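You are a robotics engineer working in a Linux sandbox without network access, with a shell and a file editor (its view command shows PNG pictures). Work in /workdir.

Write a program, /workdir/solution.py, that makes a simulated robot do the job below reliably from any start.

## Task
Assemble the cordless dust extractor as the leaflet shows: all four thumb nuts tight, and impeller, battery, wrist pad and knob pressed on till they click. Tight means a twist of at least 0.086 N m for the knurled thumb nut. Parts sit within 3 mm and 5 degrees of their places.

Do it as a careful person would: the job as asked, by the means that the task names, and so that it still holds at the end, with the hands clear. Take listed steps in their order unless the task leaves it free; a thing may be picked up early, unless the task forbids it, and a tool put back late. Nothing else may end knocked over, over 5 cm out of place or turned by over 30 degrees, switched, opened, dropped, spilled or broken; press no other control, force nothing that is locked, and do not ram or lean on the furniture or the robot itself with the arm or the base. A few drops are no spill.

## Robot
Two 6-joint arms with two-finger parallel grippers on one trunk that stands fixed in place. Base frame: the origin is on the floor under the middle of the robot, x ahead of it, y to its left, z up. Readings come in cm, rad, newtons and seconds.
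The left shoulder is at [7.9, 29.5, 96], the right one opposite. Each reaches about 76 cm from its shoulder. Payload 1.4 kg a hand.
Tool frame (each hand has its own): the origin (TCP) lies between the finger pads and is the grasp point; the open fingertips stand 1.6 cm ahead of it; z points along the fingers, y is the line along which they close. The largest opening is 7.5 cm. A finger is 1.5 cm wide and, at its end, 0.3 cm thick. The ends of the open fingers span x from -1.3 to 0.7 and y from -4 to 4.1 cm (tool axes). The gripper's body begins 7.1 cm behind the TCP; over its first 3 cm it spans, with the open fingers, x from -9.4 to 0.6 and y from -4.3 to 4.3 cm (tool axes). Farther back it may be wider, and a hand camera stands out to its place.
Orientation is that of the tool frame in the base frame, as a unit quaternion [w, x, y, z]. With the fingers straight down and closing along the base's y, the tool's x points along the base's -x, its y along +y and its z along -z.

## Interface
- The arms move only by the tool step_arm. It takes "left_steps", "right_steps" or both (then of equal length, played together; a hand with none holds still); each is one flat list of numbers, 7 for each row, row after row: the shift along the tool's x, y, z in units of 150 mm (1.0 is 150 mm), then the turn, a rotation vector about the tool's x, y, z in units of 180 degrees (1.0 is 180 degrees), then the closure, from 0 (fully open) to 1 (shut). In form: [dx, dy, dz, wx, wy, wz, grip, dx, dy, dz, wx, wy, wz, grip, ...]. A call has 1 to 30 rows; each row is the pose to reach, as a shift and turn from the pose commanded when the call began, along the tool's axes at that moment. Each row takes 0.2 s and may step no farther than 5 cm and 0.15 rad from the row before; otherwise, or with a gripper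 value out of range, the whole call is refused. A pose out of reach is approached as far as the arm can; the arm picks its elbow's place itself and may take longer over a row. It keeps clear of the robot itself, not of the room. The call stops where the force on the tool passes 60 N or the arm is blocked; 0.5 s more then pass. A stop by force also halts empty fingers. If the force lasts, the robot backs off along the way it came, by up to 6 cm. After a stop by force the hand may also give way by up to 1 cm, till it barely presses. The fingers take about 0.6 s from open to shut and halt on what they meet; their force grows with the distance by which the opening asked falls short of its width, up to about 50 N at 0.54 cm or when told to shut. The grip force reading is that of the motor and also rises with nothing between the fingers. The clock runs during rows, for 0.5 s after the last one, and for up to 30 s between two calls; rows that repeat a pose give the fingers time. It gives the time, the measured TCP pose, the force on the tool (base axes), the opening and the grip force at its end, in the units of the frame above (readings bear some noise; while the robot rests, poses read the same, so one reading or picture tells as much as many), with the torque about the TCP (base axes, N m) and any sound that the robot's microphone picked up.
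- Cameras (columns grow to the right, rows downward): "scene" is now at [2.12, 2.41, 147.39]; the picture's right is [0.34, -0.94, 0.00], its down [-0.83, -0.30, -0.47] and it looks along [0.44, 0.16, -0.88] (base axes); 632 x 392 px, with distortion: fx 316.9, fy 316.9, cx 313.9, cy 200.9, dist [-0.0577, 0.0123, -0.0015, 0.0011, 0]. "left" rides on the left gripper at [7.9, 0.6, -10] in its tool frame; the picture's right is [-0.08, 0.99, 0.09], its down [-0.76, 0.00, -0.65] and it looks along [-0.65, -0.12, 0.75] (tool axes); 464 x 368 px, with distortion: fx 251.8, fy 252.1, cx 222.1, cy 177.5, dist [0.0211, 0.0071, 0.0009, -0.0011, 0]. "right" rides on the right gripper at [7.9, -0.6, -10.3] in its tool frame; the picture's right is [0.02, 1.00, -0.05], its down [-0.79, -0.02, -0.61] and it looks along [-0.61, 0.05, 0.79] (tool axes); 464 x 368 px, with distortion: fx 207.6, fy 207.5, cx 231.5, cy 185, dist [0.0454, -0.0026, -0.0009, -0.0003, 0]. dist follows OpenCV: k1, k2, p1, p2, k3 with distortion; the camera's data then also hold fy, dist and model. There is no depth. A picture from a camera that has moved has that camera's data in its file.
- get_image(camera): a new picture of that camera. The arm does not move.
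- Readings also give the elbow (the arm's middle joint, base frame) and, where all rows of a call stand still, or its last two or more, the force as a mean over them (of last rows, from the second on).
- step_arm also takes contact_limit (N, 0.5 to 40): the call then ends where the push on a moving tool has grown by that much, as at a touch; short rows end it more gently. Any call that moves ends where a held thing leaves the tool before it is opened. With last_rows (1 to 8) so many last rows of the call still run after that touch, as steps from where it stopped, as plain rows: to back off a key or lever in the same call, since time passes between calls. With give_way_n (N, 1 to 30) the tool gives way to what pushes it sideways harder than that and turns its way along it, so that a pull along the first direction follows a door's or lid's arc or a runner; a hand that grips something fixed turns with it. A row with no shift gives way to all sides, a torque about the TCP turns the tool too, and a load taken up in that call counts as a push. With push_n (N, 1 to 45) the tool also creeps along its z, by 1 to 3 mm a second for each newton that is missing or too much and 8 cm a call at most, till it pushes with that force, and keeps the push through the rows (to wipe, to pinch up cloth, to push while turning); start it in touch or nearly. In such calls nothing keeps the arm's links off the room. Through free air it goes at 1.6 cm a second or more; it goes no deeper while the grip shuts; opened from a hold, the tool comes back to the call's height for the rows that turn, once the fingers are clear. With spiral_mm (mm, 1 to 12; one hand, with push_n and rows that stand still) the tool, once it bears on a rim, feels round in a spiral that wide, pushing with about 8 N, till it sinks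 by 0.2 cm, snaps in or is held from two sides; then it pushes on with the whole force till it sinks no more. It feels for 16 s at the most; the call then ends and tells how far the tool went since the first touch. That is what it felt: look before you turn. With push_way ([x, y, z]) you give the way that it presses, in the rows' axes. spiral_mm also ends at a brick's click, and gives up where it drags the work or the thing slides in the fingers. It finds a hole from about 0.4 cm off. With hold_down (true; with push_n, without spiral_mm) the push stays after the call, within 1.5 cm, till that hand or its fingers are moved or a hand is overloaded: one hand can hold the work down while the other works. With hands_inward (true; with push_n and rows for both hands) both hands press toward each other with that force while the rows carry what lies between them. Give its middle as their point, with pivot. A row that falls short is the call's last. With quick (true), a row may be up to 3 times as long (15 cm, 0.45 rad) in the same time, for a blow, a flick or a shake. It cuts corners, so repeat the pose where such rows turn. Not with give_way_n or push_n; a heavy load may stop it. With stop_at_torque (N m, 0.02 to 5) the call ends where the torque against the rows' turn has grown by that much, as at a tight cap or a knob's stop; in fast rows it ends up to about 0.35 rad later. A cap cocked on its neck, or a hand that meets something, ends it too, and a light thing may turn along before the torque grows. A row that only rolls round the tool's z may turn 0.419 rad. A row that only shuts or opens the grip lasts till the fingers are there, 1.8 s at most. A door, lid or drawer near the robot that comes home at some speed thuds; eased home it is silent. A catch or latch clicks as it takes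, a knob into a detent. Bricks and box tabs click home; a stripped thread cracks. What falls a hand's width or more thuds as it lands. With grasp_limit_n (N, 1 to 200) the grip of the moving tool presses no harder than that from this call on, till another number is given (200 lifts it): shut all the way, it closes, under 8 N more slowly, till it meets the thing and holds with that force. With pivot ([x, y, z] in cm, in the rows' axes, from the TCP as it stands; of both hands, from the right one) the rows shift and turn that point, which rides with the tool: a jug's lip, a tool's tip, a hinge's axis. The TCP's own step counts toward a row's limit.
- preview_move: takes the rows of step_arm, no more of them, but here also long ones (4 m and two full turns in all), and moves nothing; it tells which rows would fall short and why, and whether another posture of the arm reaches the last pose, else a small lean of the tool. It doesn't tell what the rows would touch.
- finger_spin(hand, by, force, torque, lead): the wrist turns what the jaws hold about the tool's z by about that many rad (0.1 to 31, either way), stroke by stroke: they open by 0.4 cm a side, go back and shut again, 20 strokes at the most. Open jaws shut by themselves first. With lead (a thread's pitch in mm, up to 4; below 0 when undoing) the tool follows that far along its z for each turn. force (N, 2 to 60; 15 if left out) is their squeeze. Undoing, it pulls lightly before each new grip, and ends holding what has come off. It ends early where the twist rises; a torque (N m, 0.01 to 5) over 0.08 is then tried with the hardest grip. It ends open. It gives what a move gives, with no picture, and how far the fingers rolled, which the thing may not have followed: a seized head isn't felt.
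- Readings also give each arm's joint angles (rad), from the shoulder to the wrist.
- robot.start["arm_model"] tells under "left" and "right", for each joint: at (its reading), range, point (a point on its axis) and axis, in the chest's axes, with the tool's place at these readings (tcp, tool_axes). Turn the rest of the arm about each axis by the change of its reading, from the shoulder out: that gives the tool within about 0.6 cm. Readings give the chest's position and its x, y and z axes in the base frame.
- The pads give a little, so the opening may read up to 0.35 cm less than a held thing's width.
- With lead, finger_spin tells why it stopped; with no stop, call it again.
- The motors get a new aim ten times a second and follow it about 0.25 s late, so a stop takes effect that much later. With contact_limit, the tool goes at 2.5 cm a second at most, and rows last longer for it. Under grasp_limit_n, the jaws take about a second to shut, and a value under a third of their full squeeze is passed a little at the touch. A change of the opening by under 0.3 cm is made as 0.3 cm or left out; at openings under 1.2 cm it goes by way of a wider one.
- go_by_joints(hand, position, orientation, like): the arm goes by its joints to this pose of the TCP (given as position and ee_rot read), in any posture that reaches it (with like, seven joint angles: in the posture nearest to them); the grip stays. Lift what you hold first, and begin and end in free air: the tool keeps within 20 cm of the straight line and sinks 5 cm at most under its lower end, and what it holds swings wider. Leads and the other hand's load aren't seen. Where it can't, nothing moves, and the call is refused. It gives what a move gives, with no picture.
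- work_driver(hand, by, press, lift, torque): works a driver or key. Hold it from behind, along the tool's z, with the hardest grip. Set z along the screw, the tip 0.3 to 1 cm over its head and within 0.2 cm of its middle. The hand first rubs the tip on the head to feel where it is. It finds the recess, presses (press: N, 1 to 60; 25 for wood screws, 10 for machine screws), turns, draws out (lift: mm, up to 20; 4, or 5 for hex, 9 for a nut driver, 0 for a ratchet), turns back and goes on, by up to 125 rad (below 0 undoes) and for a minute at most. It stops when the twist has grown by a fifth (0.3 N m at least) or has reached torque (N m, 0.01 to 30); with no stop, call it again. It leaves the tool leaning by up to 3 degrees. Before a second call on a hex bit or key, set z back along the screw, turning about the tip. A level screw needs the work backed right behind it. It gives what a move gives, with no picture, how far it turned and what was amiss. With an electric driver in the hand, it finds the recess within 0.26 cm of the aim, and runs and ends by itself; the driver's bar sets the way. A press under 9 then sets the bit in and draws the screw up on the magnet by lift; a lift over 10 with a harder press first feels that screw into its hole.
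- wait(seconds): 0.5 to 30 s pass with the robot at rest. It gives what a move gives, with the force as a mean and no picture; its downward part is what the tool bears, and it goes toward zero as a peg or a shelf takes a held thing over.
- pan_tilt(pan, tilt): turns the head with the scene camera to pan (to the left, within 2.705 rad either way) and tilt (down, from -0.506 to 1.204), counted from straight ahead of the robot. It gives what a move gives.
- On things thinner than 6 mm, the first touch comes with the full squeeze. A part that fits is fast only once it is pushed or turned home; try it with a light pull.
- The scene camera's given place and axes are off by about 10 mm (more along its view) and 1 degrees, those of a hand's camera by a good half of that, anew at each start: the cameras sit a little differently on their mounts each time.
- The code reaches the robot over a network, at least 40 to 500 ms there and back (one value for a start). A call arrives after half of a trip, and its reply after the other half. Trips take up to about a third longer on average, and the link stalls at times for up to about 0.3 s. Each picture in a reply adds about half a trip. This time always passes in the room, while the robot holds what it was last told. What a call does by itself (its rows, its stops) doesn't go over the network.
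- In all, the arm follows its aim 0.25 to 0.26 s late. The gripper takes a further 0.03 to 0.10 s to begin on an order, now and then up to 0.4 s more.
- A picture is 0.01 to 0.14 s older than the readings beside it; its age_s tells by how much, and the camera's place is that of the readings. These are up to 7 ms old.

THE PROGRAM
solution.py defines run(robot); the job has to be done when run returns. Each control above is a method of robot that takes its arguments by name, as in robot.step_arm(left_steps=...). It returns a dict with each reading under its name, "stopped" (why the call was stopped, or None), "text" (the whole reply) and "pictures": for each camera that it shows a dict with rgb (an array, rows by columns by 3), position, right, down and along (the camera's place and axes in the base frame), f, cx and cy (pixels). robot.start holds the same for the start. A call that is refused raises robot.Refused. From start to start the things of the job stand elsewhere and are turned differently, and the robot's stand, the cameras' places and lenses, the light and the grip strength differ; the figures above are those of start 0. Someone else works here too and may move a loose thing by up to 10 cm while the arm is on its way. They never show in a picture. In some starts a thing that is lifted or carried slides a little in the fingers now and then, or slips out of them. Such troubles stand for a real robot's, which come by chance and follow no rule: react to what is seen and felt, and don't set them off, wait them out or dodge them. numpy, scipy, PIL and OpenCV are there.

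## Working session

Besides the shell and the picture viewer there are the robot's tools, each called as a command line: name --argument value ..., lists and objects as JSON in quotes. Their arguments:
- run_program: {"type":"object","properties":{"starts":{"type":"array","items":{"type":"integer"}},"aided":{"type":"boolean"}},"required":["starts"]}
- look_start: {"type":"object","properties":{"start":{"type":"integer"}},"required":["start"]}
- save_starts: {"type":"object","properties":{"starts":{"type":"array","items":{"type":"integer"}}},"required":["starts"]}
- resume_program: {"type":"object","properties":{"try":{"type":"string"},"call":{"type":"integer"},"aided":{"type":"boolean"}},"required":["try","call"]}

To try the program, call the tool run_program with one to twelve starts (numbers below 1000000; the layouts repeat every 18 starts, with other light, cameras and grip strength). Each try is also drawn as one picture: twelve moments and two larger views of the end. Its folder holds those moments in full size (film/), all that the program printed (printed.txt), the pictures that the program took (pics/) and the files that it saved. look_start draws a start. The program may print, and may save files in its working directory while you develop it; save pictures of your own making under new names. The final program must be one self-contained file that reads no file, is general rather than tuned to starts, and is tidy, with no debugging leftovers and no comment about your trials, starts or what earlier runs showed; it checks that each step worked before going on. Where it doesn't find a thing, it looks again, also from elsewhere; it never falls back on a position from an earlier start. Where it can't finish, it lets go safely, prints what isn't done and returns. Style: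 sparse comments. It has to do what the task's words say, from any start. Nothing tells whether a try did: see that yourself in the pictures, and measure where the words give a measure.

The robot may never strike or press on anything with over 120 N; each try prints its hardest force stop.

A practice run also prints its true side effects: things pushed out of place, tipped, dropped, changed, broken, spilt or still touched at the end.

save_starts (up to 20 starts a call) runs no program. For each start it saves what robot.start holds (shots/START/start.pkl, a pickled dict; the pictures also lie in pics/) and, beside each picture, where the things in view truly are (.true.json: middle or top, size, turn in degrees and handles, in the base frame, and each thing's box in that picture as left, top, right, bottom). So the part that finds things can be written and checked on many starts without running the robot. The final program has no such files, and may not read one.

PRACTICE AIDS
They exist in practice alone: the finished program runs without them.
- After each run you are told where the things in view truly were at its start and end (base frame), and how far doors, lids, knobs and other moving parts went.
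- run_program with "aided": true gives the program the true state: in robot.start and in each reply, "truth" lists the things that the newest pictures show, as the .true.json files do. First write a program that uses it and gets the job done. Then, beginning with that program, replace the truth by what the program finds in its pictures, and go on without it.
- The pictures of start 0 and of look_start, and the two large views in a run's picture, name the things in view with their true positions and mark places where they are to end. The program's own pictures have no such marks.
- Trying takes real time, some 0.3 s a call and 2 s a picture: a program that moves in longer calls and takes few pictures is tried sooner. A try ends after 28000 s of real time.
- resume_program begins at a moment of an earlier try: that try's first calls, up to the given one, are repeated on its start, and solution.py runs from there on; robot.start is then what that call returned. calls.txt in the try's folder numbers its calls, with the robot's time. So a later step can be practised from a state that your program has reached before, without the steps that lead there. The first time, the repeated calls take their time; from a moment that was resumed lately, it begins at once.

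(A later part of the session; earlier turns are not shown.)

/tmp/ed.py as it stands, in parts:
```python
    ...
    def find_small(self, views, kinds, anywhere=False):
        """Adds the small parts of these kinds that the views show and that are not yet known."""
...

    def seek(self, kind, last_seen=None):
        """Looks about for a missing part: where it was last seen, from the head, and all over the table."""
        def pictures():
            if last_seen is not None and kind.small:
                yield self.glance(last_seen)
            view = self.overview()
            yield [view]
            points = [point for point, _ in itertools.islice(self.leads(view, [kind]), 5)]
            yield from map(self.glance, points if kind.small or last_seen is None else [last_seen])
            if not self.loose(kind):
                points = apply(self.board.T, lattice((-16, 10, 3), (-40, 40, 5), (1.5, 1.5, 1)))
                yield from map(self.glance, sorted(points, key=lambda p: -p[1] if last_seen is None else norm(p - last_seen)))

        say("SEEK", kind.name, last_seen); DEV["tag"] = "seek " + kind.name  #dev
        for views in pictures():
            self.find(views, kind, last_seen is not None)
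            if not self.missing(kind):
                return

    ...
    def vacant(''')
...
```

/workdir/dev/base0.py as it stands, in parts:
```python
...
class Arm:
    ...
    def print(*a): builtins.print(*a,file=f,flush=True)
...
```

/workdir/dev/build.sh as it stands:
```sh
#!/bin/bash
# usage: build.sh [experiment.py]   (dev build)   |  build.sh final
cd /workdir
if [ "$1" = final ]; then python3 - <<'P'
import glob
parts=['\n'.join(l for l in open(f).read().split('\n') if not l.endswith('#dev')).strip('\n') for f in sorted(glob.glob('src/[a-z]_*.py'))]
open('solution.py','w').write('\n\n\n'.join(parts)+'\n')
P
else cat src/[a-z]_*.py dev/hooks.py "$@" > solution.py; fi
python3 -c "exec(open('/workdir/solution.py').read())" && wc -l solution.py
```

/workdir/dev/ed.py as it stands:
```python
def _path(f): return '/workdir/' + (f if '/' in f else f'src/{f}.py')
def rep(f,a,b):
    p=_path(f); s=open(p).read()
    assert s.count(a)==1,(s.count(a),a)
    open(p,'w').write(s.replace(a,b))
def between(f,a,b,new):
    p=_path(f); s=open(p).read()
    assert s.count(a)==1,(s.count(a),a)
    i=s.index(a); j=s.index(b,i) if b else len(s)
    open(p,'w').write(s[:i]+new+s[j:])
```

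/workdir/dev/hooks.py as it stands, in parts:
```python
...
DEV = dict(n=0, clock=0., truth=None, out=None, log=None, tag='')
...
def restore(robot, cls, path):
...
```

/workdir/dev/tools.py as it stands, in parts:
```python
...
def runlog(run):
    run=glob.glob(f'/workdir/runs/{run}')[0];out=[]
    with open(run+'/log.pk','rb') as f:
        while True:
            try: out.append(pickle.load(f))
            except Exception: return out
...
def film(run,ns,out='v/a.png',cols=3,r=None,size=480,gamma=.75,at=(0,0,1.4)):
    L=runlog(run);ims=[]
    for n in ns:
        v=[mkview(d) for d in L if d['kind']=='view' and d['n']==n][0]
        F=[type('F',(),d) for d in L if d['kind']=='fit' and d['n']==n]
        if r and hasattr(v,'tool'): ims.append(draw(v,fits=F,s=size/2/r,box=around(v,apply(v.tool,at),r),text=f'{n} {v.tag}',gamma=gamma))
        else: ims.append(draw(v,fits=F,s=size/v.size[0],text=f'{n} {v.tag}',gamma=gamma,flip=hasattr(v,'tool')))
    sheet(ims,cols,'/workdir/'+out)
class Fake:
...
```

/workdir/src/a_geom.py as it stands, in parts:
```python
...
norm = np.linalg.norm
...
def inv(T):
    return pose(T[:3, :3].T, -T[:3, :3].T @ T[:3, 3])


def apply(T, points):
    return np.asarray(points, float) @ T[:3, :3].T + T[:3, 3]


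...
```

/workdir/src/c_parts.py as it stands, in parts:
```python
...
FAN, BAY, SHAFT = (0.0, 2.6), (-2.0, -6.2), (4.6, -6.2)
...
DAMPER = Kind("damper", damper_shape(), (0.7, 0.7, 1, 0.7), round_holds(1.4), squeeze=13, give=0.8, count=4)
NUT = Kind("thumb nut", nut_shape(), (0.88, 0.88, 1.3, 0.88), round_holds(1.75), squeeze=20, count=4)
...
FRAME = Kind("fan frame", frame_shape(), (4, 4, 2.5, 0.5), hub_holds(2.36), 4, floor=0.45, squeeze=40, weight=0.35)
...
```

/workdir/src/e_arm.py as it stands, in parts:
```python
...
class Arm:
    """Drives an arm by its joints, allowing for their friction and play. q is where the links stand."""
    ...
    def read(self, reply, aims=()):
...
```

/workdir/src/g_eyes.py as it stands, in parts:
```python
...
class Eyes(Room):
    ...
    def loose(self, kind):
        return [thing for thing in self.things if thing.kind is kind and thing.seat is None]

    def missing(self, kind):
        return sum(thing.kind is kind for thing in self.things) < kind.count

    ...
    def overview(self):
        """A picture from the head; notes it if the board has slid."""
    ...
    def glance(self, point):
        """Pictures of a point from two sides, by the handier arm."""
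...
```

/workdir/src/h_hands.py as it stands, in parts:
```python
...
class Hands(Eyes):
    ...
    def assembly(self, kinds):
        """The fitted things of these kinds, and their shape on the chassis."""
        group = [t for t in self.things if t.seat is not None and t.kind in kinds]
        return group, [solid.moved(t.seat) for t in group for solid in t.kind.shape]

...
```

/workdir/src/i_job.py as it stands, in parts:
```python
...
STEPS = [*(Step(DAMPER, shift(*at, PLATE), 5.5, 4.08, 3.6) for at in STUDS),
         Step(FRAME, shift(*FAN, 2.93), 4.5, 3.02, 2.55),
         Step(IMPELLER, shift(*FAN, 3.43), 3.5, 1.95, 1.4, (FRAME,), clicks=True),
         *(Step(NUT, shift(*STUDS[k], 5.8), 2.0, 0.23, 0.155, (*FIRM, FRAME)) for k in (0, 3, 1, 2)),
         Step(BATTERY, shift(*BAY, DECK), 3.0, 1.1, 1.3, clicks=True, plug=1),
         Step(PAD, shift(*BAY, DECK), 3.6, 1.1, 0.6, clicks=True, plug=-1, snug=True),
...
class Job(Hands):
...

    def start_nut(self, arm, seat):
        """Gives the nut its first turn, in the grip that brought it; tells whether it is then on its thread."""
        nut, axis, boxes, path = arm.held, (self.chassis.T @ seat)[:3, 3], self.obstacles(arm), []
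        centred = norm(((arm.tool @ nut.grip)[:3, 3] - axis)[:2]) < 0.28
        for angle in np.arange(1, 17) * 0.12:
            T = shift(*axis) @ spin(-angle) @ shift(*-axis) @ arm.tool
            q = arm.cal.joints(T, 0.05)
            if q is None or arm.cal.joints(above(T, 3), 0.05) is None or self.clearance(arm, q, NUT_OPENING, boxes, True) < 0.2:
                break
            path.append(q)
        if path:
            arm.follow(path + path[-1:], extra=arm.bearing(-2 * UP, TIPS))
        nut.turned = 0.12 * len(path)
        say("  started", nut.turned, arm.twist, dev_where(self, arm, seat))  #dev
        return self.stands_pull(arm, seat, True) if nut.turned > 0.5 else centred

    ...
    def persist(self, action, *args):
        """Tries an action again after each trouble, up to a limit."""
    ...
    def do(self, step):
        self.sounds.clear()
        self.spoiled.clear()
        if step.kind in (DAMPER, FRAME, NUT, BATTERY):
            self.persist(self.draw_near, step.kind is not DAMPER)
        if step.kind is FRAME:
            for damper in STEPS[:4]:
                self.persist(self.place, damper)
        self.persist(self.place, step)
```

View /workdir/v/a.png

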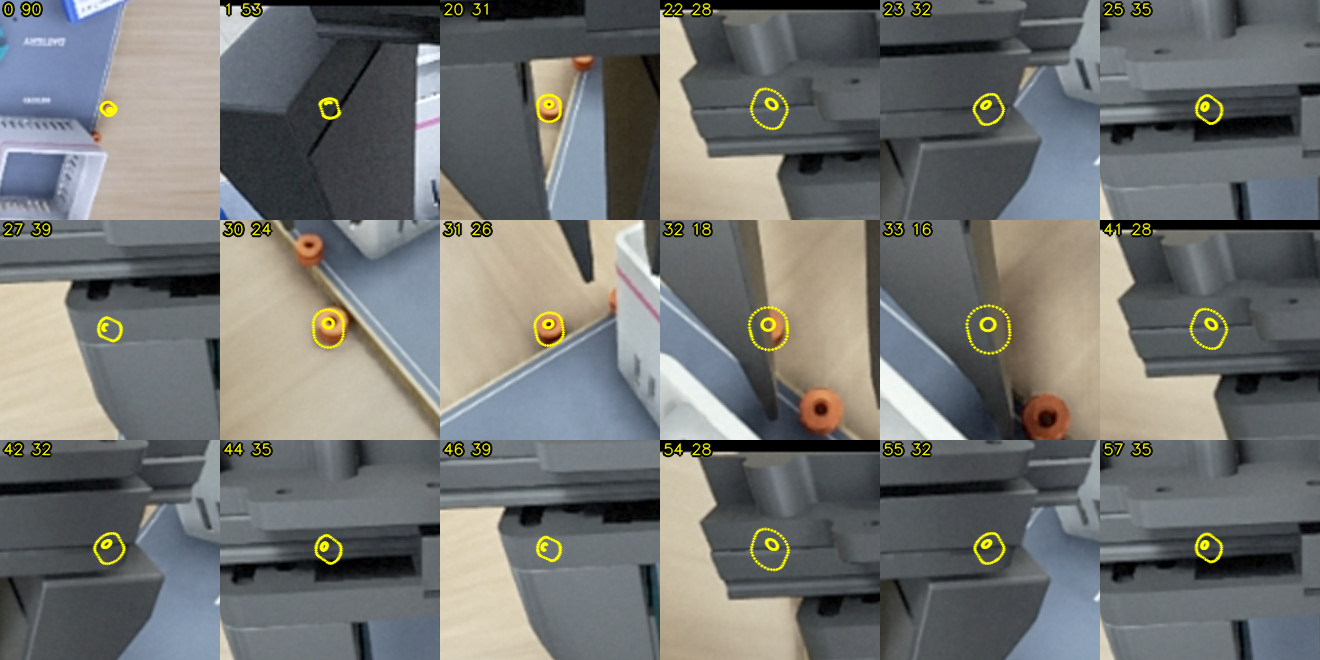

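```bash
cd /workdir && cat > /tmp/e.py <<'E'
exec(open('/workdir/dev/ed.py').read())
rep('g_eyes','''    def seek(self, kind, last_seen=None):
''','''    def sort_out(self, kind):
        """Looks again at the other loose small parts, in case a missing one was taken for one of them."""
        others = [t for t in self.things if t.kind.small and t.kind is not kind and t.seat is None]
        for thing in sorted(others, key=lambda t: not t.lying):
            if self.missing(kind):
                views, count = self.glance(thing.middle), len(self.things)
                self.things.remove(thing)
                self.find_small(views, [kind, thing.kind])
                if len(self.things) < count:
                    self.things.append(thing)

    def seek(self, kind, last_seen=None):
''')
rep('g_eyes','''            if not self.loose(kind):
                points =''','''            if kind.small and not self.loose(kind):
                self.sort_out(kind)
            if not self.loose(kind):
                points =''')
E
python3 /tmp/e.py; cat > dev/only.py <<'E'
LIMIT = 2400
ONLY = range(11)
_do, _grip = Job.do, Arm.grip
def _d(self, step):
    DEV["firm"] = step is STEPS[8] or step is STEPS[9]
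    _do(self, step)
Job.do = _d
Arm.grip = lambda self, opening, squeeze=200: _grip(self, opening, 14 if squeeze == 6 and DEV["firm"] else squeeze)
E
dev/build.sh dev/full.py dev/only.py; grep CHECKPOINT runs/045_start184/out.txt
```

```text
2561 solution.py
  77.4 CHECKPOINT s00 call 47
 176.2 CHECKPOINT s01 call 95
 385.7 CHECKPOINT s02 call 190
 574.7 CHECKPOINT s03 call 281
```

resume_program --try "045_start184" --call 281 --aided true

```text
start 184: the program ran to its end; ended at 2047 s after 799 calls; force stops 0; side effects: none; picture: runs/046_start184/film.png
truly, at the start (base frame, cm): extractor chassis middle [34.2, 5.1, 77.3], turned 89.0 degrees; rubber damper middle [40.6, 39.8, 74.8], turned -140.0 degrees; rubber damper middle [37.0, 41.1, 73.9], turned 75.0 degrees; rubber damper middle [19.3, 18.6, 73.9], turned 134.0 degrees; rubber damper middle [19.5, 14.1, 73.9], turned 136.0 degrees; fan frame middle [41.9, 19.5, 75.5], turned 168.0 degrees; extractor hood middle [43.8, 31.3, 78.5], turned 87.0 degrees; pleated filter middle [45.0, -12.7, 75.4], turned -73.0 degrees; top grille middle [41.7, -30.0, 75.3], turned 89.0 degrees; fan impeller middle [29.2, 23.4, 75.9], turned 67.0 degrees; knurled thumb nut middle [22.7, -9.4, 74.9], turned -133.0 degrees; knurled thumb nut middle [20.5, -36.7, 74.9], turned 82.0 degrees; knurled thumb nut middle [28.0, -27.4, 74.9], turned -20.0 degrees; knurled thumb nut middle [20.9, -33.4, 74.9], turned 106.0 degrees; battery pack middle [22.9, 36.0, 75.2], turned -65.0 degrees; wrist pad middle [29.9, -33.8, 76.0], turned 51.0 degrees
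truly, at the end (base frame, cm): extractor chassis middle [33.5, 5.4, 77.3], turned 83.0 degrees; rubber damper middle [36.6, -4.3, 74.8], turned -94.0 degrees; rubber damper middle [27.8, 9.7, 76.7], turned -72.0 degrees; rubber damper middle [26.9, 2.6, 76.7], turned -62.0 degrees; fan frame middle [30.9, 5.7, 78.5], turned 173.0 degrees; extractor hood middle [43.8, 31.3, 78.5], turned 87.0 degrees; pleated filter middle [44.9, -12.7, 75.4], turned -73.0 degrees; top grille middle [41.7, -30.0, 75.3], turned 89.0 degrees; fan impeller middle [30.9, 5.6, 79.3], turned 47.0 degrees; knurled thumb nut middle [34.0, 1.7, 80.0], turned -147.0 degrees; knurled thumb nut middle [20.5, -36.7, 74.9], turned 82.0 degrees; knurled thumb nut middle [27.6, -4.2, 74.9], turned 104.0 degrees; knurled thumb nut middle [30.3, 8.4, 79.7], turned 80.0 degrees; battery pack middle [22.9, 36.0, 75.2], turned -65.0 degrees; wrist pad middle [29.9, -33.8, 76.0], turned 51.0 degrees; speed knob middle [18.9, -17.5, 74.1], turned -32.0 degrees
failed 7 dev deadline
```

```bash
cd /workdir; dev/sm 046 | cut -c1-900; grep -E "STEP|SEEK|small|PICK|TROUBLE|CONFIRM|PECK|TWIST|PULL|SET DOWN|beside|GAUGE|started|stroke (5|6|7)|!!" runs/046_start184/out.txt | cut -c1-190 | head -120
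```

```text
184 (4) |3@0 seek L0.|4@676 L10.|5@706 L10.|6@754 R10 lu5.TTTTTTTTTTTTT|7@1478 R15 lu48 lu6... lu5..... [1696 thumb nut not go into place] > R15.T lu9 [1913 fingers missed a thumb nut] [1929 thumb nut not sit in place] su R20 [1958 thumb nut needs another hold] su L35 lu6 [2025 fingers missed thumb nut] seek [2046devdeadline BUGTraceback (most recent ca] FAILED
   0.0 STEP 3 damper real 2
   0.0 SEEK damper None
 628.8   small damper 0.56 0.93 (36.53 40.80 74.07 | -0.0 -0.0 y-0.0) True
 628.8 PICK damper left (36.53 40.80 74.07 | -0.0 -0.0 y-0.0) pitch 0.03 0.0
 671.2 PECK 0 height 2.8 [-1.3 0.1 28.0 mm | 0.1 -0.1 -0.5] TRUE(1.2 0.3 30.0 mm y-159 t1)
 676.7 CONFIRM 124 damper (0.81, 51, 0.03, 0.0) TRUE(0.2 0.3 0.0 mm y-158 t0)
 676.7 STEP 4 fan frame real 96
 676.7 CONFIRM 125 damper (1.0, 62, 0.11, 0.0) TRUE(0.8 -0.2 0.0 mm y24 t0)
 676.7 CONFIRM 126 damper (0.88, 42, 0.1, 0.0) TRUE(-0.2 0.3 0.0 mm y-142 t0)
 676.7 CONFIRM 127 damper (0.81, 52, 0.08, 0.0) TRUE(0.2 -0.2 0.0 mm y-47 t0)
 676.7 CONFIRM 128 damper (0.79, 50, 0.04, 0.0) TRUE(0.2 0.3 0.0 mm y-158 t0)
 676.7 PICK fan frame left (41.53 19.37 74.93 | -0.1 -0.2 y78.0) pitch 9.96 0.0
 702.0 PECK 0 height 1.66 [0.8 0.5 16.6 mm | 0.1 -0.1 0.0] TRUE(1.0 1.0 15.7 mm y90 t0)
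 706.7 CONFIRM 134 fan frame (0.71, 221, 0.02, 0.1) TRUE(-0.5 -0.0 -0.3 mm y91 t0)
 706.7 STEP 5 impeller real 138
 706.7 PICK impeller left (28.66 23.09 74.98 | 0.0 -0.0 y30.9) pitch 9.97 0.0
 736.8 PECK 0 height 0.53 [2.0 1.0 5.3 mm | 0.2 -0.3 -0.2] TRUE(0.5 1.0 3.7 mm y-36 t1)
 750.2   !! left None {'heard': 'snap'}
 754.2 CONFIRM 142 impeller (0.91, 103, 0.03, 0.9) TRUE(0.5 1.0 -0.3 mm y-36 t0)
 754.2 STEP 6 thumb nut real 237
 754.2 PICK thumb nut right (22.54 -9.96 74.97 | 0.0 -0.0 y0.4) pitch 10.02 0.0
 789.5 GAUGE [1.9 2.8 -1.7 mm | 0.0 0.4 0.2] [-1.17  1.02  1.67] TRUE(0.8 4.1 -1.3 mm y92 t0)
 790.7 PULL 149 [1.1 1.4 4.4 mm | 0.5 -0.5 0.0] 0.86 0.49 TRUE(1.9 3.2 5.0 mm y92 t1) [0]
 801.2 PECK 0 height 0.04 [-0.2 0.0 0.4 mm | -0.3 0.1 -0.2] TRUE(-0.1 0.1 -0.0 mm y105 t0)
 805.6   started 1.92 0.08 TRUE(-0.1 0.1 -0.0 mm y-6 t0)
 806.8 PULL 155 [0.8 -0.0 0.4 mm | 0.1 -0.1 -0.4] 0.9 0.07 TRUE(-0.1 0.1 -0.0 mm y-6 t0) [0]
 811.1 CONFIRM 156 thumb nut (0.85, 94, 0.05, 0.0) TRUE(-0.1 0.1 -0.0 mm y-6 t0)
 841.9   TWIST 0.42 [0.04, 0.08, 0.07, 0.06, 0.09] TRUE(-0.1 0.1 -0.0 mm y-49 t0)
1025.7   stroke 5.01 0.1 1.68 [1.0 -0.6 0.4 mm | 0.1 -0.2 0.4]
1041.6   stroke 5.39 0.03 1.68 [-0.7 -0.1 3.6 mm | 0.0 0.1 0.3]
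1057.7   stroke 5.77 0.05 1.72 [0.8 -0.2 2.9 mm | -0.2 -0.1 0.2]
1073.7   stroke 6.15 0.05 1.76 [-1.5 -0.8 -1.2 mm | -0.0 0.4 0.4]
1089.6   stroke 6.54 0.08 1.68 [0.4 -0.4 3.5 mm | -0.0 0.1 0.2]
1114.3   TWIST 6.66 [0.07, 0.11, 0.09, 0.07, 0.07] TRUE(0.9 0.1 -5.0 mm y-119 t0)
1122.1   stroke 7.04 0.05 1.68 [0.5 -0.5 0.2 mm | 0.1 0.0 0.3]
1146.3   TWIST 7.16 [0.11, 0.13, 0.05, 0.12, 0.04] TRUE(0.9 0.1 -5.0 mm y62 t0)
1153.6   stroke 7.54 0.05 1.68 [0.1 -0.6 0.3 mm | -0.4 -0.0 0.3]
1179.4   TWIST 7.66 [0.1, 0.12, 0.06, 0.07, 0.11] TRUE(-0.2 0.8 -5.0 mm y-119 t0)
1214.3   TWIST 8.16 [0.08, 0.11, 0.09, 0.12, 0.07] TRUE(-0.4 0.4 -6.0 mm y61 t0)
1245.9   TWIST 8.66 [0.11, 0.08, 0.08, 0.09, 0.04] TRUE(-0.4 0.4 -6.0 mm y-120 t0)
1280.8   TWIST 9.16 [0.06, 0.08, 0.07, 0.09, 0.1] TRUE(-0.4 0.4 -6.0 mm y61 t0)
1316.1   TWIST 9.66 [0.07, 0.06, 0.11, 0.1, 0.08] TRUE(-0.4 -0.6 -7.0 mm y-120 t0)
1348.6   TWIST 10.17 [0.06, 0.13, 0.09, 0.11, 0.1] TRUE(0.6 -0.6 -7.0 mm y63 t0)
1383.6   TWIST 10.67 [0.14, 0.11, 0.1, 0.15, 0.13] TRUE(-0.4 -0.6 -7.0 mm y-110 t0)
1418.9   TWIST 11.17 [0.14, 0.12, 0.13, 0.14, 0.15] TRUE(-0.6 0.0 -8.0 mm y-169 t0)
1450.7   TWIST 11.67 [0.13, 0.18, 0.15, 0.13, 0.13] TRUE(0.6 -0.6 -8.0 mm y130 t0)
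1477.2   TWIST 12.08 [0.43, 0.43] TRUE(-0.6 0.0 -8.0 mm y131 t0)
1478.6 STEP 7 thumb nut real 1552
1478.6 PICK thumb nut right (27.60 -27.58 74.97 | -0.0 -0.1 y0.0) pitch 14.97 0.0
1517.3 GAUGE [1.2 3.4 -0.7 mm | -0.2 -0.0 -0.2] [-0.76  0.38  0.74] TRUE(0.6 4.0 -1.3 mm y-5 t0)
1519.4 PULL 209 [0.0 0.0 0.0 mm | 0.0 -0.0 0.0] 0.67 0.35 TRUE(0.6 4.0 1.0 mm y-5 t0) [0]
1535.6 PECK 0 height 0.19 [-0.4 0.1 1.9 mm | -0.1 0.3 0.4] TRUE(-0.6 0.1 1.0 mm y-5 t0)
1537.9 PULL 215 [0.7 1.4 5.7 mm | 0.6 -0.4 0.0] 0.66 0.61 TRUE(1.4 -1.0 6.0 mm y-5 t0) [0]
1543.5 PECK 1 height 0.19 [-0.5 0.1 1.9 mm | -0.1 0.3 0.4] TRUE(-0.6 0.1 1.0 mm y-4 t0)
1545.7 PULL 219 [0.4 0.8 2.9 mm | 0.3 -0.2 0.0] 0.68 0.32 TRUE(0.4 -1.0 3.0 mm y-4 t0) [0]
1556.9 PECK 2 height 0.25 [1.8 -0.8 2.5 mm | -0.2 -0.3 -0.2] TRUE(2.4 -1.0 1.0 mm y-5 t0)
1559.1 PULL 224 [0.6 1.2 4.0 mm | 0.5 -0.3 0.0] 0.66 0.64 TRUE(3.4 -2.1 5.0 mm y-5 t1) [0]
1568.9 GAUGE [1.4 3.5 0.0 mm | -0.2 0.3 0.3] [ 0.01 -0.01 -0.01] TRUE(1.5 3.0 -1.3 mm y-4 t0)
1571.0 PULL 228 [1.0 2.1 7.4 mm | 0.9 -0.5 0.0] 0.68 0.87 TRUE(3.5 1.9 8.0 mm y-4 t1) [0]
1585.5 PECK 3 height 0.16 [-0.5 -0.1 1.6 mm | -0.0 0.1 0.3] TRUE(-0.7 0.6 -0.0 mm y12 t2)
1590.5   started 1.92 0.07 TRUE(-0.7 0.6 1.0 mm y-98 t2)
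1591.7 PULL 235 [1.4 2.0 7.0 mm | 0.8 -0.6 -0.2] 0.75 0.56 TRUE(1.3 -0.4 7.0 mm y-98 t2) [0]
1628.0 PECK 4 height 0.24 [2.9 -0.9 2.4 mm | -0.4 -0.4 0.4] TRUE(2.3 -0.4 1.0 mm y12 t2)
1630.2 PULL 242 [0.9 1.8 6.2 mm | 0.7 -0.4 0.0] 0.65 0.96 TRUE(4.3 -1.4 7.0 mm y12 t3) [0]
1643.9 PECK 5 height 0.21 [-2.0 2.0 2.1 mm | -0.1 0.0 0.4] TRUE(-2.6 2.7 1.0 mm y12 t2)
1646.1 PULL 247 [1.5 2.8 9.4 mm | 1.1 -0.7 0.0] 0.71 0.85 TRUE(0.3 0.6 10.0 mm y12 t3) [0]
1652.4 GAUGE [1.2 3.1 0.0 mm | 0.1 0.1 -0.1] [ 0.02 -0.01 -0.02] TRUE(1.4 3.6 -1.3 mm y11 t1)
1654.4 PULL 251 [1.1 2.3 8.8 mm | 1.0 -0.6 0.0] 0.67 0.97 TRUE(3.4 1.6 9.0 mm y11 t3) [0]
1665.8 PECK 6 height 0.21 [-0.9 0.2 2.1 mm | -0.2 0.0 0.7] TRUE(0.3 -0.4 -0.0 mm y4 t3)
1667.9 PULL 256 [1.0 1.9 6.8 mm | 0.8 -0.4 0.0] 0.67 0.68 TRUE(2.3 -1.4 6.0 mm y4 t4) [0]
1688.6 PECK 7 height 0.2 [-0.9 0.3 2.0 mm | -0.1 0.0 0.1] TRUE(-0.7 -0.4 1.0 mm y4 t2)
1693.5   started 1.92 0.06 TRUE(0.3 -0.4 1.0 mm y-106 t2)
1694.7 PULL 263 [1.3 2.4 8.7 mm | 1.0 -0.6 -0.3] 0.73 0.7 TRUE(2.3 -1.4 9.0 mm y-107 t1) [0]
1696.4 TROUBLE the thumb nut does not go into its place 
1704.2 SET DOWN thumb nut (27.65 -4.17 74.97 | -0.0 0.0 y116.2)
1715.0 PICK thumb nut right (20.57 -33.68 74.97 | 0.0 -0.0 y-0.0) pitch 15.0 0.0
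1743.2 GAUGE [2.6 -2.9 -0.1 mm | -0.2 -0.1 -0.1] [0.02 0.03 0.1 ] TRUE(3.3 -3.4 -1.3 mm y-92 t1)
1744.5 PULL 270 [0.3 0.5 0.8 mm | 0.2 -0.1 -0.0] 0.89 0.44 TRUE(3.3 -3.4 2.0 mm y-92 t1) [0]
1751.0 PECK 0 height 0.18 [-0.5 0.3 1.8 mm | 0.2 0.3 -0.1] TRUE(0.3 -0.4 1.0 mm y-92 t0)
1752.5 PULL 275 [0.6 1.3 4.5 mm | 0.5 -0.3 0.0] 0.85 0.21 TRUE(1.3 -1.4 5.0 mm y-92 t1) [0]
1755.7   started 0.36 0.1 TRUE(-0.8 -0.7 1.0 mm y-112 t1)
1758.3 CONFIRM 277 thumb nut (0.79, 77, 0.11, 0.1) TRUE(-0.8 0.3 -0.0 mm y-112 t0)
1790.3   TWIST 0.18 [0.07, 0.1, 0.06, 0.06, 0.03] TRUE(-0.8 0.3 -0.0 mm y-152 t5)
1913.0 TROUBLE the fingers missed a thumb nut 
1929.5 CONFIRM 288 thumb nut (0.29, 33, 1.3, 0.0) TRUE(-8.2 -27.6 -17.0 mm y-10 t57)
1929.5 CONFIRM 289 thumb nut (0.4, 37, 0.95, 0.0) TRUE(-8.2 -27.6 -17.0 mm y-10 t57)
1929.5   beside 0.25 0.67 (0.04 1.85 -0.04 | 24.2 30.7 y51.7)
1929.5 TROUBLE the thumb nut does not sit in its place 
1937.4 PICK thumb nut right (29.34 8.98 80.73 | 18.9 -34.2 y-61.0) pitch 20.0 1
1958.3 TROUBLE the thumb nut needs another hold 
1967.5 PICK thumb nut left (30.32 8.01 80.60 | 18.6 -34.4 y-61.6) pitch 35.0 2.4
2025.5 TROUBLE the fingers missed the thumb nut 
2042.1 CONFIRM 301 thumb nut (0.34, 29, 1.46, 0.0) TRUE(-9.9 -26.3 -16.0 mm y-3 t60)
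2042.1 CONFIRM 302 thumb nut (0.45, 50, 0.91, 0.0) TRUE(-9.9 -26.3 -16.0 mm y-3 t60)
2042.1   beside 0.06 0.51 (-1.03 -1.14 0.51 | -10.3 -56.4 y-100.4)
2042.1 SEEK thumb nut [27.37  9.22 75.57]
2046.8 TROUBLE dev deadline BUG Traceback (most recent call last):
    try: H.do(STEPS[k])
```

```bash
cd /workdir && cat > /tmp/t.py <<'E'
exec(open('/workdir/dev/tools.py').read())
L=runlog('046_start184')
for d in L:
    if d['kind']=='view' and 124<=d['n']<=150:
        print(d['n'],round(d['clock']),d['tag'],[t['centre'] for t in d['truth'] or [] if 'damper' in t['name']])
film('046_start184',[128,129,130,131,132,133,134,135],cols=4,size=400)
E
python3 /tmp/t.py
```

```text
124 677 put damper [[34.6, 2.1, 76.7], [27.4, 9.2, 76.7], [34.6, 9.2, 76.7], [27.4, 2.0, 76.7]]
125 677 put damper [[34.6, 2.1, 76.7], [27.4, 9.2, 76.7], [34.6, 9.2, 76.7], [27.4, 2.0, 76.7]]
126 677 put damper [[34.6, 2.1, 76.7], [27.4, 9.2, 76.7], [34.6, 9.2, 76.7], [27.4, 2.0, 76.7]]
127 677 put damper [[34.6, 2.1, 76.7], [27.4, 9.2, 76.7], [34.6, 9.2, 76.7], [27.4, 2.0, 76.7]]
128 677 put damper [[34.6, 2.1, 76.7], [27.4, 9.2, 76.7], [34.6, 9.2, 76.7], [27.4, 2.0, 76.7]]
129 682 pick fan frame [[34.6, 2.1, 76.7], [27.4, 9.2, 76.7], [34.6, 9.2, 76.7], [27.4, 2.0, 76.7]]
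130 687 pick fan frame [[34.6, 2.1, 76.7], [27.4, 9.2, 76.7], [34.6, 9.2, 76.7], [27.4, 2.0, 76.7]]
131 696 put fan frame [[34.6, 2.1, 76.7], [27.4, 9.2, 76.7], [34.6, 9.2, 76.7], [27.4, 2.0, 76.7]]
132 698 put fan frame [[34.6, 2.1, 76.7], [27.4, 9.2, 76.7], [34.6, 9.2, 76.7], [27.4, 2.0, 76.7]]
133 702 put fan frame [[34.9, 1.6, 76.8], [27.4, 9.2, 76.7], [34.6, 9.2, 76.7], [27.4, 2.0, 76.7]]
134 707 put fan frame [[36.6, -4.4, 74.8], [27.3, 9.2, 76.7], [34.5, 9.1, 76.7], [27.2, 2.1, 76.7]]
135 712 pick impeller [[36.6, -4.4, 74.8], [27.3, 9.2, 76.7], [34.5, 9.1, 76.7], [27.2, 2.1, 76.7]]
136 715 pick impeller [[36.6, -4.4, 74.8], [27.3, 9.2, 76.7], [34.5, 9.1, 76.7], [27.2, 2.1, 76.7]]
137 724 put impeller [[36.6, -4.4, 74.8], [27.3, 9.2, 76.7], [34.5, 9.1, 76.7], [27.2, 2.1, 76.7]]
138 728 put impeller [[36.6, -4.4, 74.8], [27.3, 9.2, 76.7], [34.5, 9.1, 76.7], [27.2, 2.1, 76.7]]
139 733 put impeller [[36.6, -4.4, 74.8], [27.3, 9.2, 76.7], [34.5, 9.1, 76.7], [27.2, 2.1, 76.7]]
140 737 put impeller [[36.6, -4.4, 74.8], [27.3, 9.3, 76.7], [34.5, 9.1, 76.7], [27.2, 2.1, 76.7]]
141 750 put impeller [[36.6, -4.4, 74.8], [27.3, 9.3, 76.7], [34.5, 9.1, 76.7], [27.2, 2.1, 76.7]]
142 754 put impeller [[36.6, -4.4, 74.8], [27.3, 9.3, 76.7], [34.5, 9.1, 76.7], [27.2, 2.1, 76.7]]
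143 770 pick thumb nut [[36.6, -4.4, 74.8], [27.3, 9.3, 76.7], [34.5, 9.1, 76.7], [27.2, 2.1, 76.7]]
144 773 pick thumb nut [[36.6, -4.4, 74.8], [27.3, 9.3, 76.7], [34.5, 9.1, 76.7], [27.2, 2.1, 76.7]]
145 782 put thumb nut [[36.6, -4.4, 74.8], [27.3, 9.3, 76.7], [34.5, 9.1, 76.7], [27.2, 2.1, 76.7]]
146 784 put thumb nut [[36.6, -4.4, 74.8], [27.3, 9.3, 76.7], [34.5, 9.1, 76.7], [27.2, 2.1, 76.7]]
147 788 put thumb nut [[36.6, -4.4, 74.8], [27.3, 9.3, 76.7], [34.5, 9.1, 76.7], [27.2, 2.1, 76.7]]
148 790 put thumb nut [[36.6, -4.4, 74.8], [27.3, 9.3, 76.7], [34.5, 9.1, 76.7], [27.2, 2.1, 76.7]]
149 791 put thumb nut [[36.6, -4.4, 74.8], [27.3, 9.3, 76.7], [34.5, 9.1, 76.7], [27.2, 2.1, 76.7]]
150 791 put thumb nut [[36.6, -4.4, 74.8], [27.3, 9.3, 76.7], [34.5, 9.1, 76.7], [27.2, 2.1, 76.7]]
```

View /workdir/v/a.png

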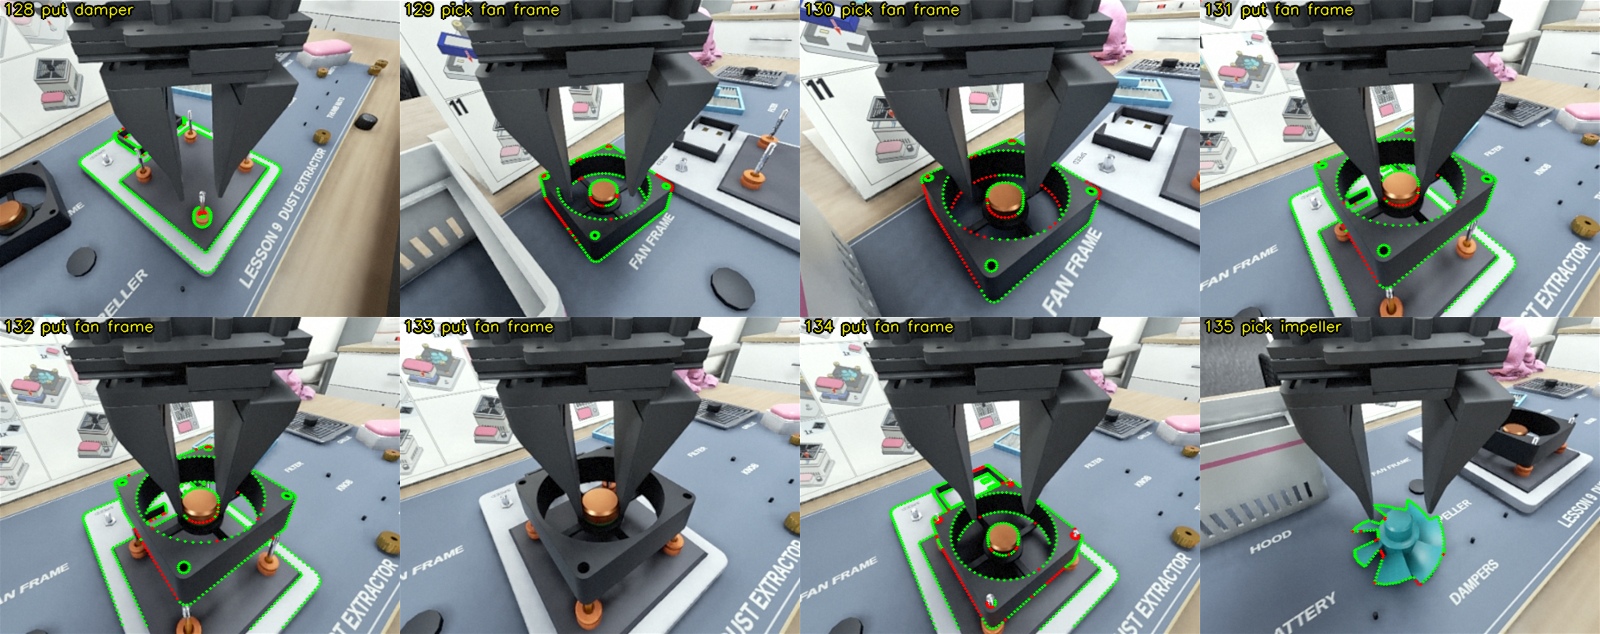

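```bash
cd /workdir && grep -c "damper_astray" src/i_job.py; cat > /tmp/e.py <<'E'
exec(open('/workdir/dev/ed.py').read())
rep('i_job','''    def start_nut(self, arm, seat):
''','''    def damper_astray(self):
        """Whether a damper has turned up on or beside the chassis since all were seen on their studs."""
        known, fan = len(self.loose(DAMPER)), apply(self.chassis.T, (*FAN, 0))
        leads = [point for point, _ in self.leads(self.overview(), [DAMPER], True) if 3.5 < norm((point - fan)[:2]) < 16]
        for point in leads[:3]:
            self.find_small(self.glance(point), [DAMPER, NUT], not self.vacant(point))
        return len(self.loose(DAMPER)) > known

    def start_nut(self, arm, seat):
''')
rep('i_job','''        self.persist(self.place, step)
''','''        self.persist(self.place, step)
        if step.kind is FRAME and self.persist(self.damper_astray):
            frame = self.assembly([FRAME])[0][0]
            frame.seat = None
            self.persist(self.relay, frame, {})
            self.do(step)
''')
E
python3 /tmp/e.py; grep CHECKPOINT runs/046_start184/out.txt; cat > /tmp/t.py <<'E'
exec(open('/workdir/dev/tools.py').read())
def say(*a): pass
for run in sys.argv[1:]:
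    try: H=restore(Fake(),Job,run+'/cp_s05')
    except Exception as e: print(run,e); continue
    n0=DEV['n']; DEV['cand']=[]
    V=[v for v in views(run,ns=range(n0-1,n0+2)) if v.hand!='scene']
    n=len(H.things)
    H.find_small(V[:2],[DAMPER,NUT],True)
    print(run,[v.tag for v in V[:2]],len(H.things)-n,[(c[3].name,round(c[0],2),apply(inv(H.chassis.T),c[2][:3,3]).round(1),c[4]) for c in DEV['cand']],flush=True)
E
ls -d runs/038_* runs/037_* | xargs -n1 basename | OMP_NUM_THREADS=1 timeout 200 xargs -P2 -n10 python3 /tmp/t.py 2>&1 | cut -c1-330
```

```text
0
   0.0 CHECKPOINT s03 call 282
 676.7 CHECKPOINT s04 call 341
 706.7 CHECKPOINT s05 call 365
 754.2 CHECKPOINT s06 call 394
1478.6 CHECKPOINT s07 call 748
037_start128 [Errno 2] No such file or directory: '/workdir/runs/037_start128/cp_s05.pkl'
038_start144 ['put fan frame', 'pick impeller'] 0 [('damper', np.float64(0.14), array([24.6,  5.4,  1.6]), True)]
038_start146 ['put fan frame', 'pick impeller'] 0 [('thumb nut', np.float64(0.19), array([16.4,  9.5,  1.1]), True), ('thumb nut', np.float64(0.18), array([16.4,  9.5,  1.1]), True)]
038_start148 ['put fan frame', 'pick impeller'] 0 [('thumb nut', np.float64(0.21), array([1.4, 4.4, 6.3]), True), ('thumb nut', np.float64(0.16), array([ 0.5, -7.2,  1.7]), True), ('thumb nut', np.float64(0.09), array([-15.6, -11.1,   1.6]), True)]
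038_start150 ['put fan frame', 'pick impeller'] 0 []
038_start152 ['put fan frame', 'pick impeller'] 0 []
038_start155 ['put fan frame', 'pick impeller'] 0 [('thumb nut', np.float64(0.1), array([ 7.7, -6. ,  0.9]), True)]
038_start157 ['put fan frame', 'pick impeller'] 0 [('thumb nut', np.float64(0.2), array([-0. , 13.3,  0.3]), True), ('thumb nut', np.float64(0.15), array([ 4.5, 15.5, -1. ]), True), ('thumb nut', np.float64(0.14), array([ 7.8, 13.3,  0.3]), True)]
038_start159 ['put fan frame', 'pick impeller'] 0 [('thumb nut', np.float64(0.25), array([-1.2,  0.3,  5.8]), True), ('thumb nut', np.float64(0.2), array([20.2,  4.8,  1.7]), True), ('damper', np.float64(0.16), array([-1.3,  0.7,  6.1]), True), ('thumb nut', np.float64(0.16), array([18.4, 13.3,  1.1]), True), ('thumb nut', np.fl
038_start160 ['put fan frame', 'pick impeller'] 0 []
```

```bash
cd /workdir && cat > /tmp/e.py <<'E'
exec(open('/workdir/dev/ed.py').read())
rep('i_job','''        for point in leads[:3]:
            self.find_small(self.glance(point), [DAMPER, NUT], not self.vacant(point))
''','''        for views in map(self.glance, leads[:3]):
            self.find_small(views, [DAMPER, NUT])
            self.find_small(views, [DAMPER], True)
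''')
E
python3 /tmp/e.py; cat > dev/only.py <<'E'
LIMIT = 1150
ONLY = [5, 7]
_do = Job.do
def _d(self, step):
    if step is STEPS[5]:
        if self.persist(self.damper_astray):
            say("ASTRAY")
            frame = self.assembly([FRAME])[0][0]
            frame.seat = None
            self.persist(self.relay, frame, {})
            _do(self, STEPS[4])
    _do(self, step)
Job.do = _d
E
dev/build.sh dev/full.py dev/only.py
```

```text
2580 solution.py
```

resume_program --try "046_start184" --call 365 --aided true

```text
start 184: the program ran to its end; ended at 1307 s after 295 calls; force stops 0; side effects: none; picture: runs/047_start184/film.png
truly, at the start (base frame, cm): extractor chassis middle [34.2, 5.1, 77.3], turned 89.0 degrees; rubber damper middle [40.6, 39.8, 74.8], turned -140.0 degrees; rubber damper middle [37.0, 41.1, 73.9], turned 75.0 degrees; rubber damper middle [19.3, 18.6, 73.9], turned 134.0 degrees; rubber damper middle [19.5, 14.1, 73.9], turned 136.0 degrees; fan frame middle [41.9, 19.5, 75.5], turned 168.0 degrees; extractor hood middle [43.8, 31.3, 78.5], turned 87.0 degrees; pleated filter middle [45.0, -12.7, 75.4], turned -73.0 degrees; top grille middle [41.7, -30.0, 75.3], turned 89.0 degrees; fan impeller middle [29.2, 23.4, 75.9], turned 67.0 degrees; knurled thumb nut middle [22.7, -9.4, 74.9], turned -133.0 degrees; knurled thumb nut middle [20.5, -36.7, 74.9], turned 82.0 degrees; knurled thumb nut middle [28.0, -27.4, 74.9], turned -20.0 degrees; knurled thumb nut middle [20.9, -33.4, 74.9], turned 106.0 degrees; battery pack middle [22.9, 36.0, 75.2], turned -65.0 degrees; wrist pad middle [29.9, -33.8, 76.0], turned 51.0 degrees
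truly, at the end (base frame, cm): extractor chassis middle [33.4, 6.0, 77.3], turned 90.0 degrees; rubber damper middle [27.3, 9.7, 76.7], turned -69.0 degrees; rubber damper middle [34.5, 9.6, 76.7], turned 42.0 degrees; rubber damper middle [27.2, 2.5, 76.7], turned -56.0 degrees; fan frame middle [30.8, 6.1, 78.4], turned 179.0 degrees; extractor hood middle [43.8, 31.3, 78.5], turned 87.0 degrees; pleated filter middle [44.9, -12.7, 75.4], turned -73.0 degrees; top grille middle [41.7, -30.0, 75.3], turned 89.0 degrees; fan impeller middle [30.8, 6.1, 79.3], turned 53.0 degrees; knurled thumb nut middle [27.3, 9.7, 80.3], turned -174.0 degrees; knurled thumb nut middle [20.5, -36.7, 74.9], turned 82.0 degrees; knurled thumb nut middle [28.0, -27.4, 74.9], turned -20.0 degrees; knurled thumb nut middle [20.9, -33.4, 74.9], turned 106.0 degrees; battery pack middle [22.9, 36.0, 75.2], turned -65.0 degrees; wrist pad middle [29.9, -33.8, 76.0], turned 51.0 degrees; speed knob middle [18.9, -17.5, 74.1], turned -32.0 degrees
```

```bash
cd /workdir; grep -E "STEP|SEEK|ASTRAY|small|PICK|TROUBLE|CONFIRM|TWIST|SET DOWN|stroke (5|6|7)|!!|FINAL" runs/047_start184/out.txt | cut -c1-230 | head -50; echo "LIMIT = 13000" > dev/only.py; dev/build.sh final; grep -nE "DEV|say\(|dev_|truth|open\(|pickle" solution.py; awk 'length>140' solution.py | wc -l; diff snaps/final_044.py solution.py
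```

```text
   0.0 STEP 5 impeller real 0
 719.5   small damper 0.61 0.94 (36.35 -4.64 74.97 | 0.0 -0.0 y0.2) True
 734.8   small thumb nut 0.09 0.8 (19.19 3.63 74.95 | 0.1 57.3 y89.9) True
 734.8   small thumb nut 0.07 0.76 (19.19 3.64 74.95 | 0.1 57.3 y89.9) True
 734.8   small damper 0.14 0.66 (30.35 8.23 81.16 | -55.2 15.4 y164.4) True
 745.3 ASTRAY
 745.3 PICK fan frame left (30.57 5.25 77.97 | -0.1 0.1 y89.6) pitch 15.12 0.0
 761.0 SET DOWN fan frame (31.62 -10.19 74.97 | 0.0 0.0 y90.0)
 770.1 CONFIRM 144 damper None TRUE(-63.7 -23.0 -19.0 mm y177 t0)
 776.7 CONFIRM 145 damper (0.13, 2, 1.03, 0.0) TRUE(-63.7 -23.0 -19.0 mm y177 t0)
 776.7 CONFIRM 146 damper (0.4, 28, 0.49, 0.0) TRUE(-63.7 -23.0 -19.0 mm y177 t0)
 776.7 TROUBLE the damper does not sit in its place 
 785.2 PICK damper left (36.35 -4.64 74.97 | 0.0 -0.0 y0.2) pitch 19.98 0.0
 824.5 CONFIRM 154 damper (0.79, 50, 0.05, 0.0) TRUE(0.8 0.8 0.0 mm y-93 t0)
 824.5 CONFIRM 155 damper (0.68, 30, 0.07, 0.0) TRUE(0.7 0.2 0.0 mm y-145 t0)
 824.5 CONFIRM 156 damper None TRUE(0.2 -0.2 0.0 mm y-48 t0)
 830.9 CONFIRM 157 damper (0.85, 52, 0.07, 0.0) TRUE(0.2 -0.2 0.0 mm y-48 t0)
 830.9 CONFIRM 159 damper (0.78, 49, 0.01, 0.0) TRUE(0.2 -0.8 0.0 mm y-158 t0)
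 830.9 PICK fan frame left (31.40 -9.89 74.90 | 0.6 -0.7 y89.7) pitch 14.04 0.0
 862.8 CONFIRM 166 fan frame (0.66, 207, 0.03, 0.2) TRUE(1.0 -0.0 -0.3 mm y90 t0)
 876.5   small damper 0.1 0.7 (18.99 4.36 74.77 | 55.4 14.8 y15.0) True
 876.5   small damper 0.1 0.7 (18.99 4.36 74.77 | 55.4 14.8 y15.0) True
 885.3   small thumb nut 0.13 0.84 (20.49 -8.68 75.85 | -39.7 41.3 y133.9) True
 885.3   small thumb nut 0.07 0.73 (19.60 -9.98 74.95 | -14.0 55.6 y104.2) True
 897.2 PICK impeller left (28.66 23.09 74.98 | 0.0 -0.0 y30.9) pitch 9.97 0.0
 950.7   !! left None {'heard': 'snap'}
 954.5 CONFIRM 181 impeller (0.85, 98, 0.02, 0.8) TRUE(1.0 -0.0 -0.3 mm y-36 t0)
 954.5 STEP 7 thumb nut real 346
 954.5 PICK thumb nut right (22.54 -9.96 74.97 | 0.0 -0.0 y0.4) pitch 15.02 0.0
1003.0 CONFIRM 194 thumb nut (0.87, 96, 0.08, 0.1) TRUE(-0.8 0.2 -0.0 mm y2 t0)
1031.8   TWIST 0.42 [0.08, 0.06, 0.06, 0.09, 0.09] TRUE(0.2 0.2 -0.0 mm y-40 t0)
1211.8   stroke 5.01 0.08 1.68 [-1.1 -1.3 1.1 mm | -0.1 0.5 0.5]
1227.6   stroke 5.39 0.07 1.68 [0.4 -0.0 1.7 mm | 0.1 -0.2 0.3]
1243.7   stroke 5.77 0.04 1.72 [0.6 -1.7 -1.4 mm | -0.4 0.0 0.2]
1260.0   stroke 6.15 0.08 1.76 [-1.3 -2.0 -4.2 mm | -0.5 0.5 0.6]
1276.5   stroke 6.54 0.09 1.76 [-1.5 -0.4 -0.6 mm | -0.1 0.4 0.4]
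1299.4   TWIST 6.58 [0.23, 0.25] TRUE(1.2 -0.8 -4.0 mm y96 t0)
1306.5 FINAL mper(0.8 71.7 0.0 mm y-146 t0) mper(0.8 0.2 0.0 mm y-146 t0) mper(0.2 -1.3 0.0 mm y-48 t0) mper(1.2 -0.8 0.0 mm y-159 t0) rame(1.0 -0.0 -0.3 mm y89 t0) ller(1.0 -0.0 -0.3 mm y-37 t0)  nut(72.8 70.7 -4.0 mm y96 t0)  nu
2432 solution.py
0
1386a1387,1397
>     def sort_out(self, kind):
>         """Looks again at the other loose small parts, in case a missing one was taken for one of them."""
>         others = [t for t in self.things if t.kind.small and t.kind is not kind and t.seat is None]
>         for thing in sorted(others, key=lambda t: not t.lying):
>             if self.missing(kind):
>                 views, count = self.glance(thing.middle), len(self.things)
>                 self.things.remove(thing)
>                 self.find_small(views, [kind, thing.kind])
>                 if len(self.things) < count:
>                     self.things.append(thing)
> 
1395a1407,1408
>             if kind.small and not self.loose(kind):
>                 self.sort_out(kind)
1509a1523,1526
> def too_near(chassis):
>     return max(25 - min(apply(chassis, (*at, 0))[0] for at in (BAY, SHAFT, *STUDS)), 0)
> 
> 
1517c1534
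<     return too_far(chassis) + farthest + 0.4 * aside + 25 * wrap(yaw_of(chassis) - np.pi / 2, np.pi) ** 2
---
>     return too_far(chassis) + 2 * too_near(chassis) + farthest + 0.4 * aside + 25 * wrap(yaw_of(chassis) - np.pi / 2, np.pi) ** 2
1828c1845
<         """Each short, free pull of the chassis or of a loose part: how much it helps, the handle, and the way."""
---
>         """Each short, free pull of the chassis or a loose part (outward if it is too near): its gain, the handle and the way."""
1841c1858
<             T, way = flat(body.T), rot_z(bearing) @ [-1, 0, 0]
---
>             T, way = flat(body.T), rot_z(bearing) @ [1 if too_near(body.T) else -1, 0, 0]
1907c1924
<         """Slides the chassis toward the robot, by a stud or the impeller's hub, as far as that helps and the way is free."""
---
>         """Slides the chassis into easy reach, by a stud or the impeller's hub, as far as that helps and the way is free."""
2243a2261,2269
>     def damper_astray(self):
>         """Whether a damper has turned up on or beside the chassis since all were seen on their studs."""
>         known, fan = len(self.loose(DAMPER)), apply(self.chassis.T, (*FAN, 0))
>         leads = [point for point, _ in self.leads(self.overview(), [DAMPER], True) if 3.5 < norm((point - fan)[:2]) < 16]
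>         for views in map(self.glance, leads[:3]):
>             self.find_small(views, [DAMPER, NUT])
>             self.find_small(views, [DAMPER], True)
>         return len(self.loose(DAMPER)) > known
> 
2358c2384
<             pinch(12)
---
>             pinch(12 if nut.turned + begin - end < 0.86 * NUT_RUN else 6)
2384a2411,2415
>         if step.kind is FRAME and self.persist(self.damper_astray):
>             frame = self.assembly([FRAME])[0][0]
>             frame.seat = None
>             self.persist(self.relay, frame, {})
>             self.do(step)
```

```bash
cd /workdir && dev/build.sh final && rm -rf snaps/src_048 && cp -r src snaps/src_048 && cp solution.py snaps/final_048.py && tail -20 solution.py; ls runs | tail -2
```

```text
2432 solution.py
            frame.seat = None
            self.persist(self.relay, frame, {})
            self.do(step)


def run(robot):
    job, left = Job(robot), list(STEPS)
    try:
        job.get_ready()
        while left:
            job.do(left[0])
            left.pop(0)
    except Exception as trouble:
        print(f"Stopped: {trouble}. Not done: {', '.join(step.kind.name for step in left)}.")
            job.persist(job.recover)
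    try:
        job.persist(job.park)
    except Exception as trouble:
        print(f"The hand could not be drawn clear: {trouble}.")
046_start184
047_start184
```

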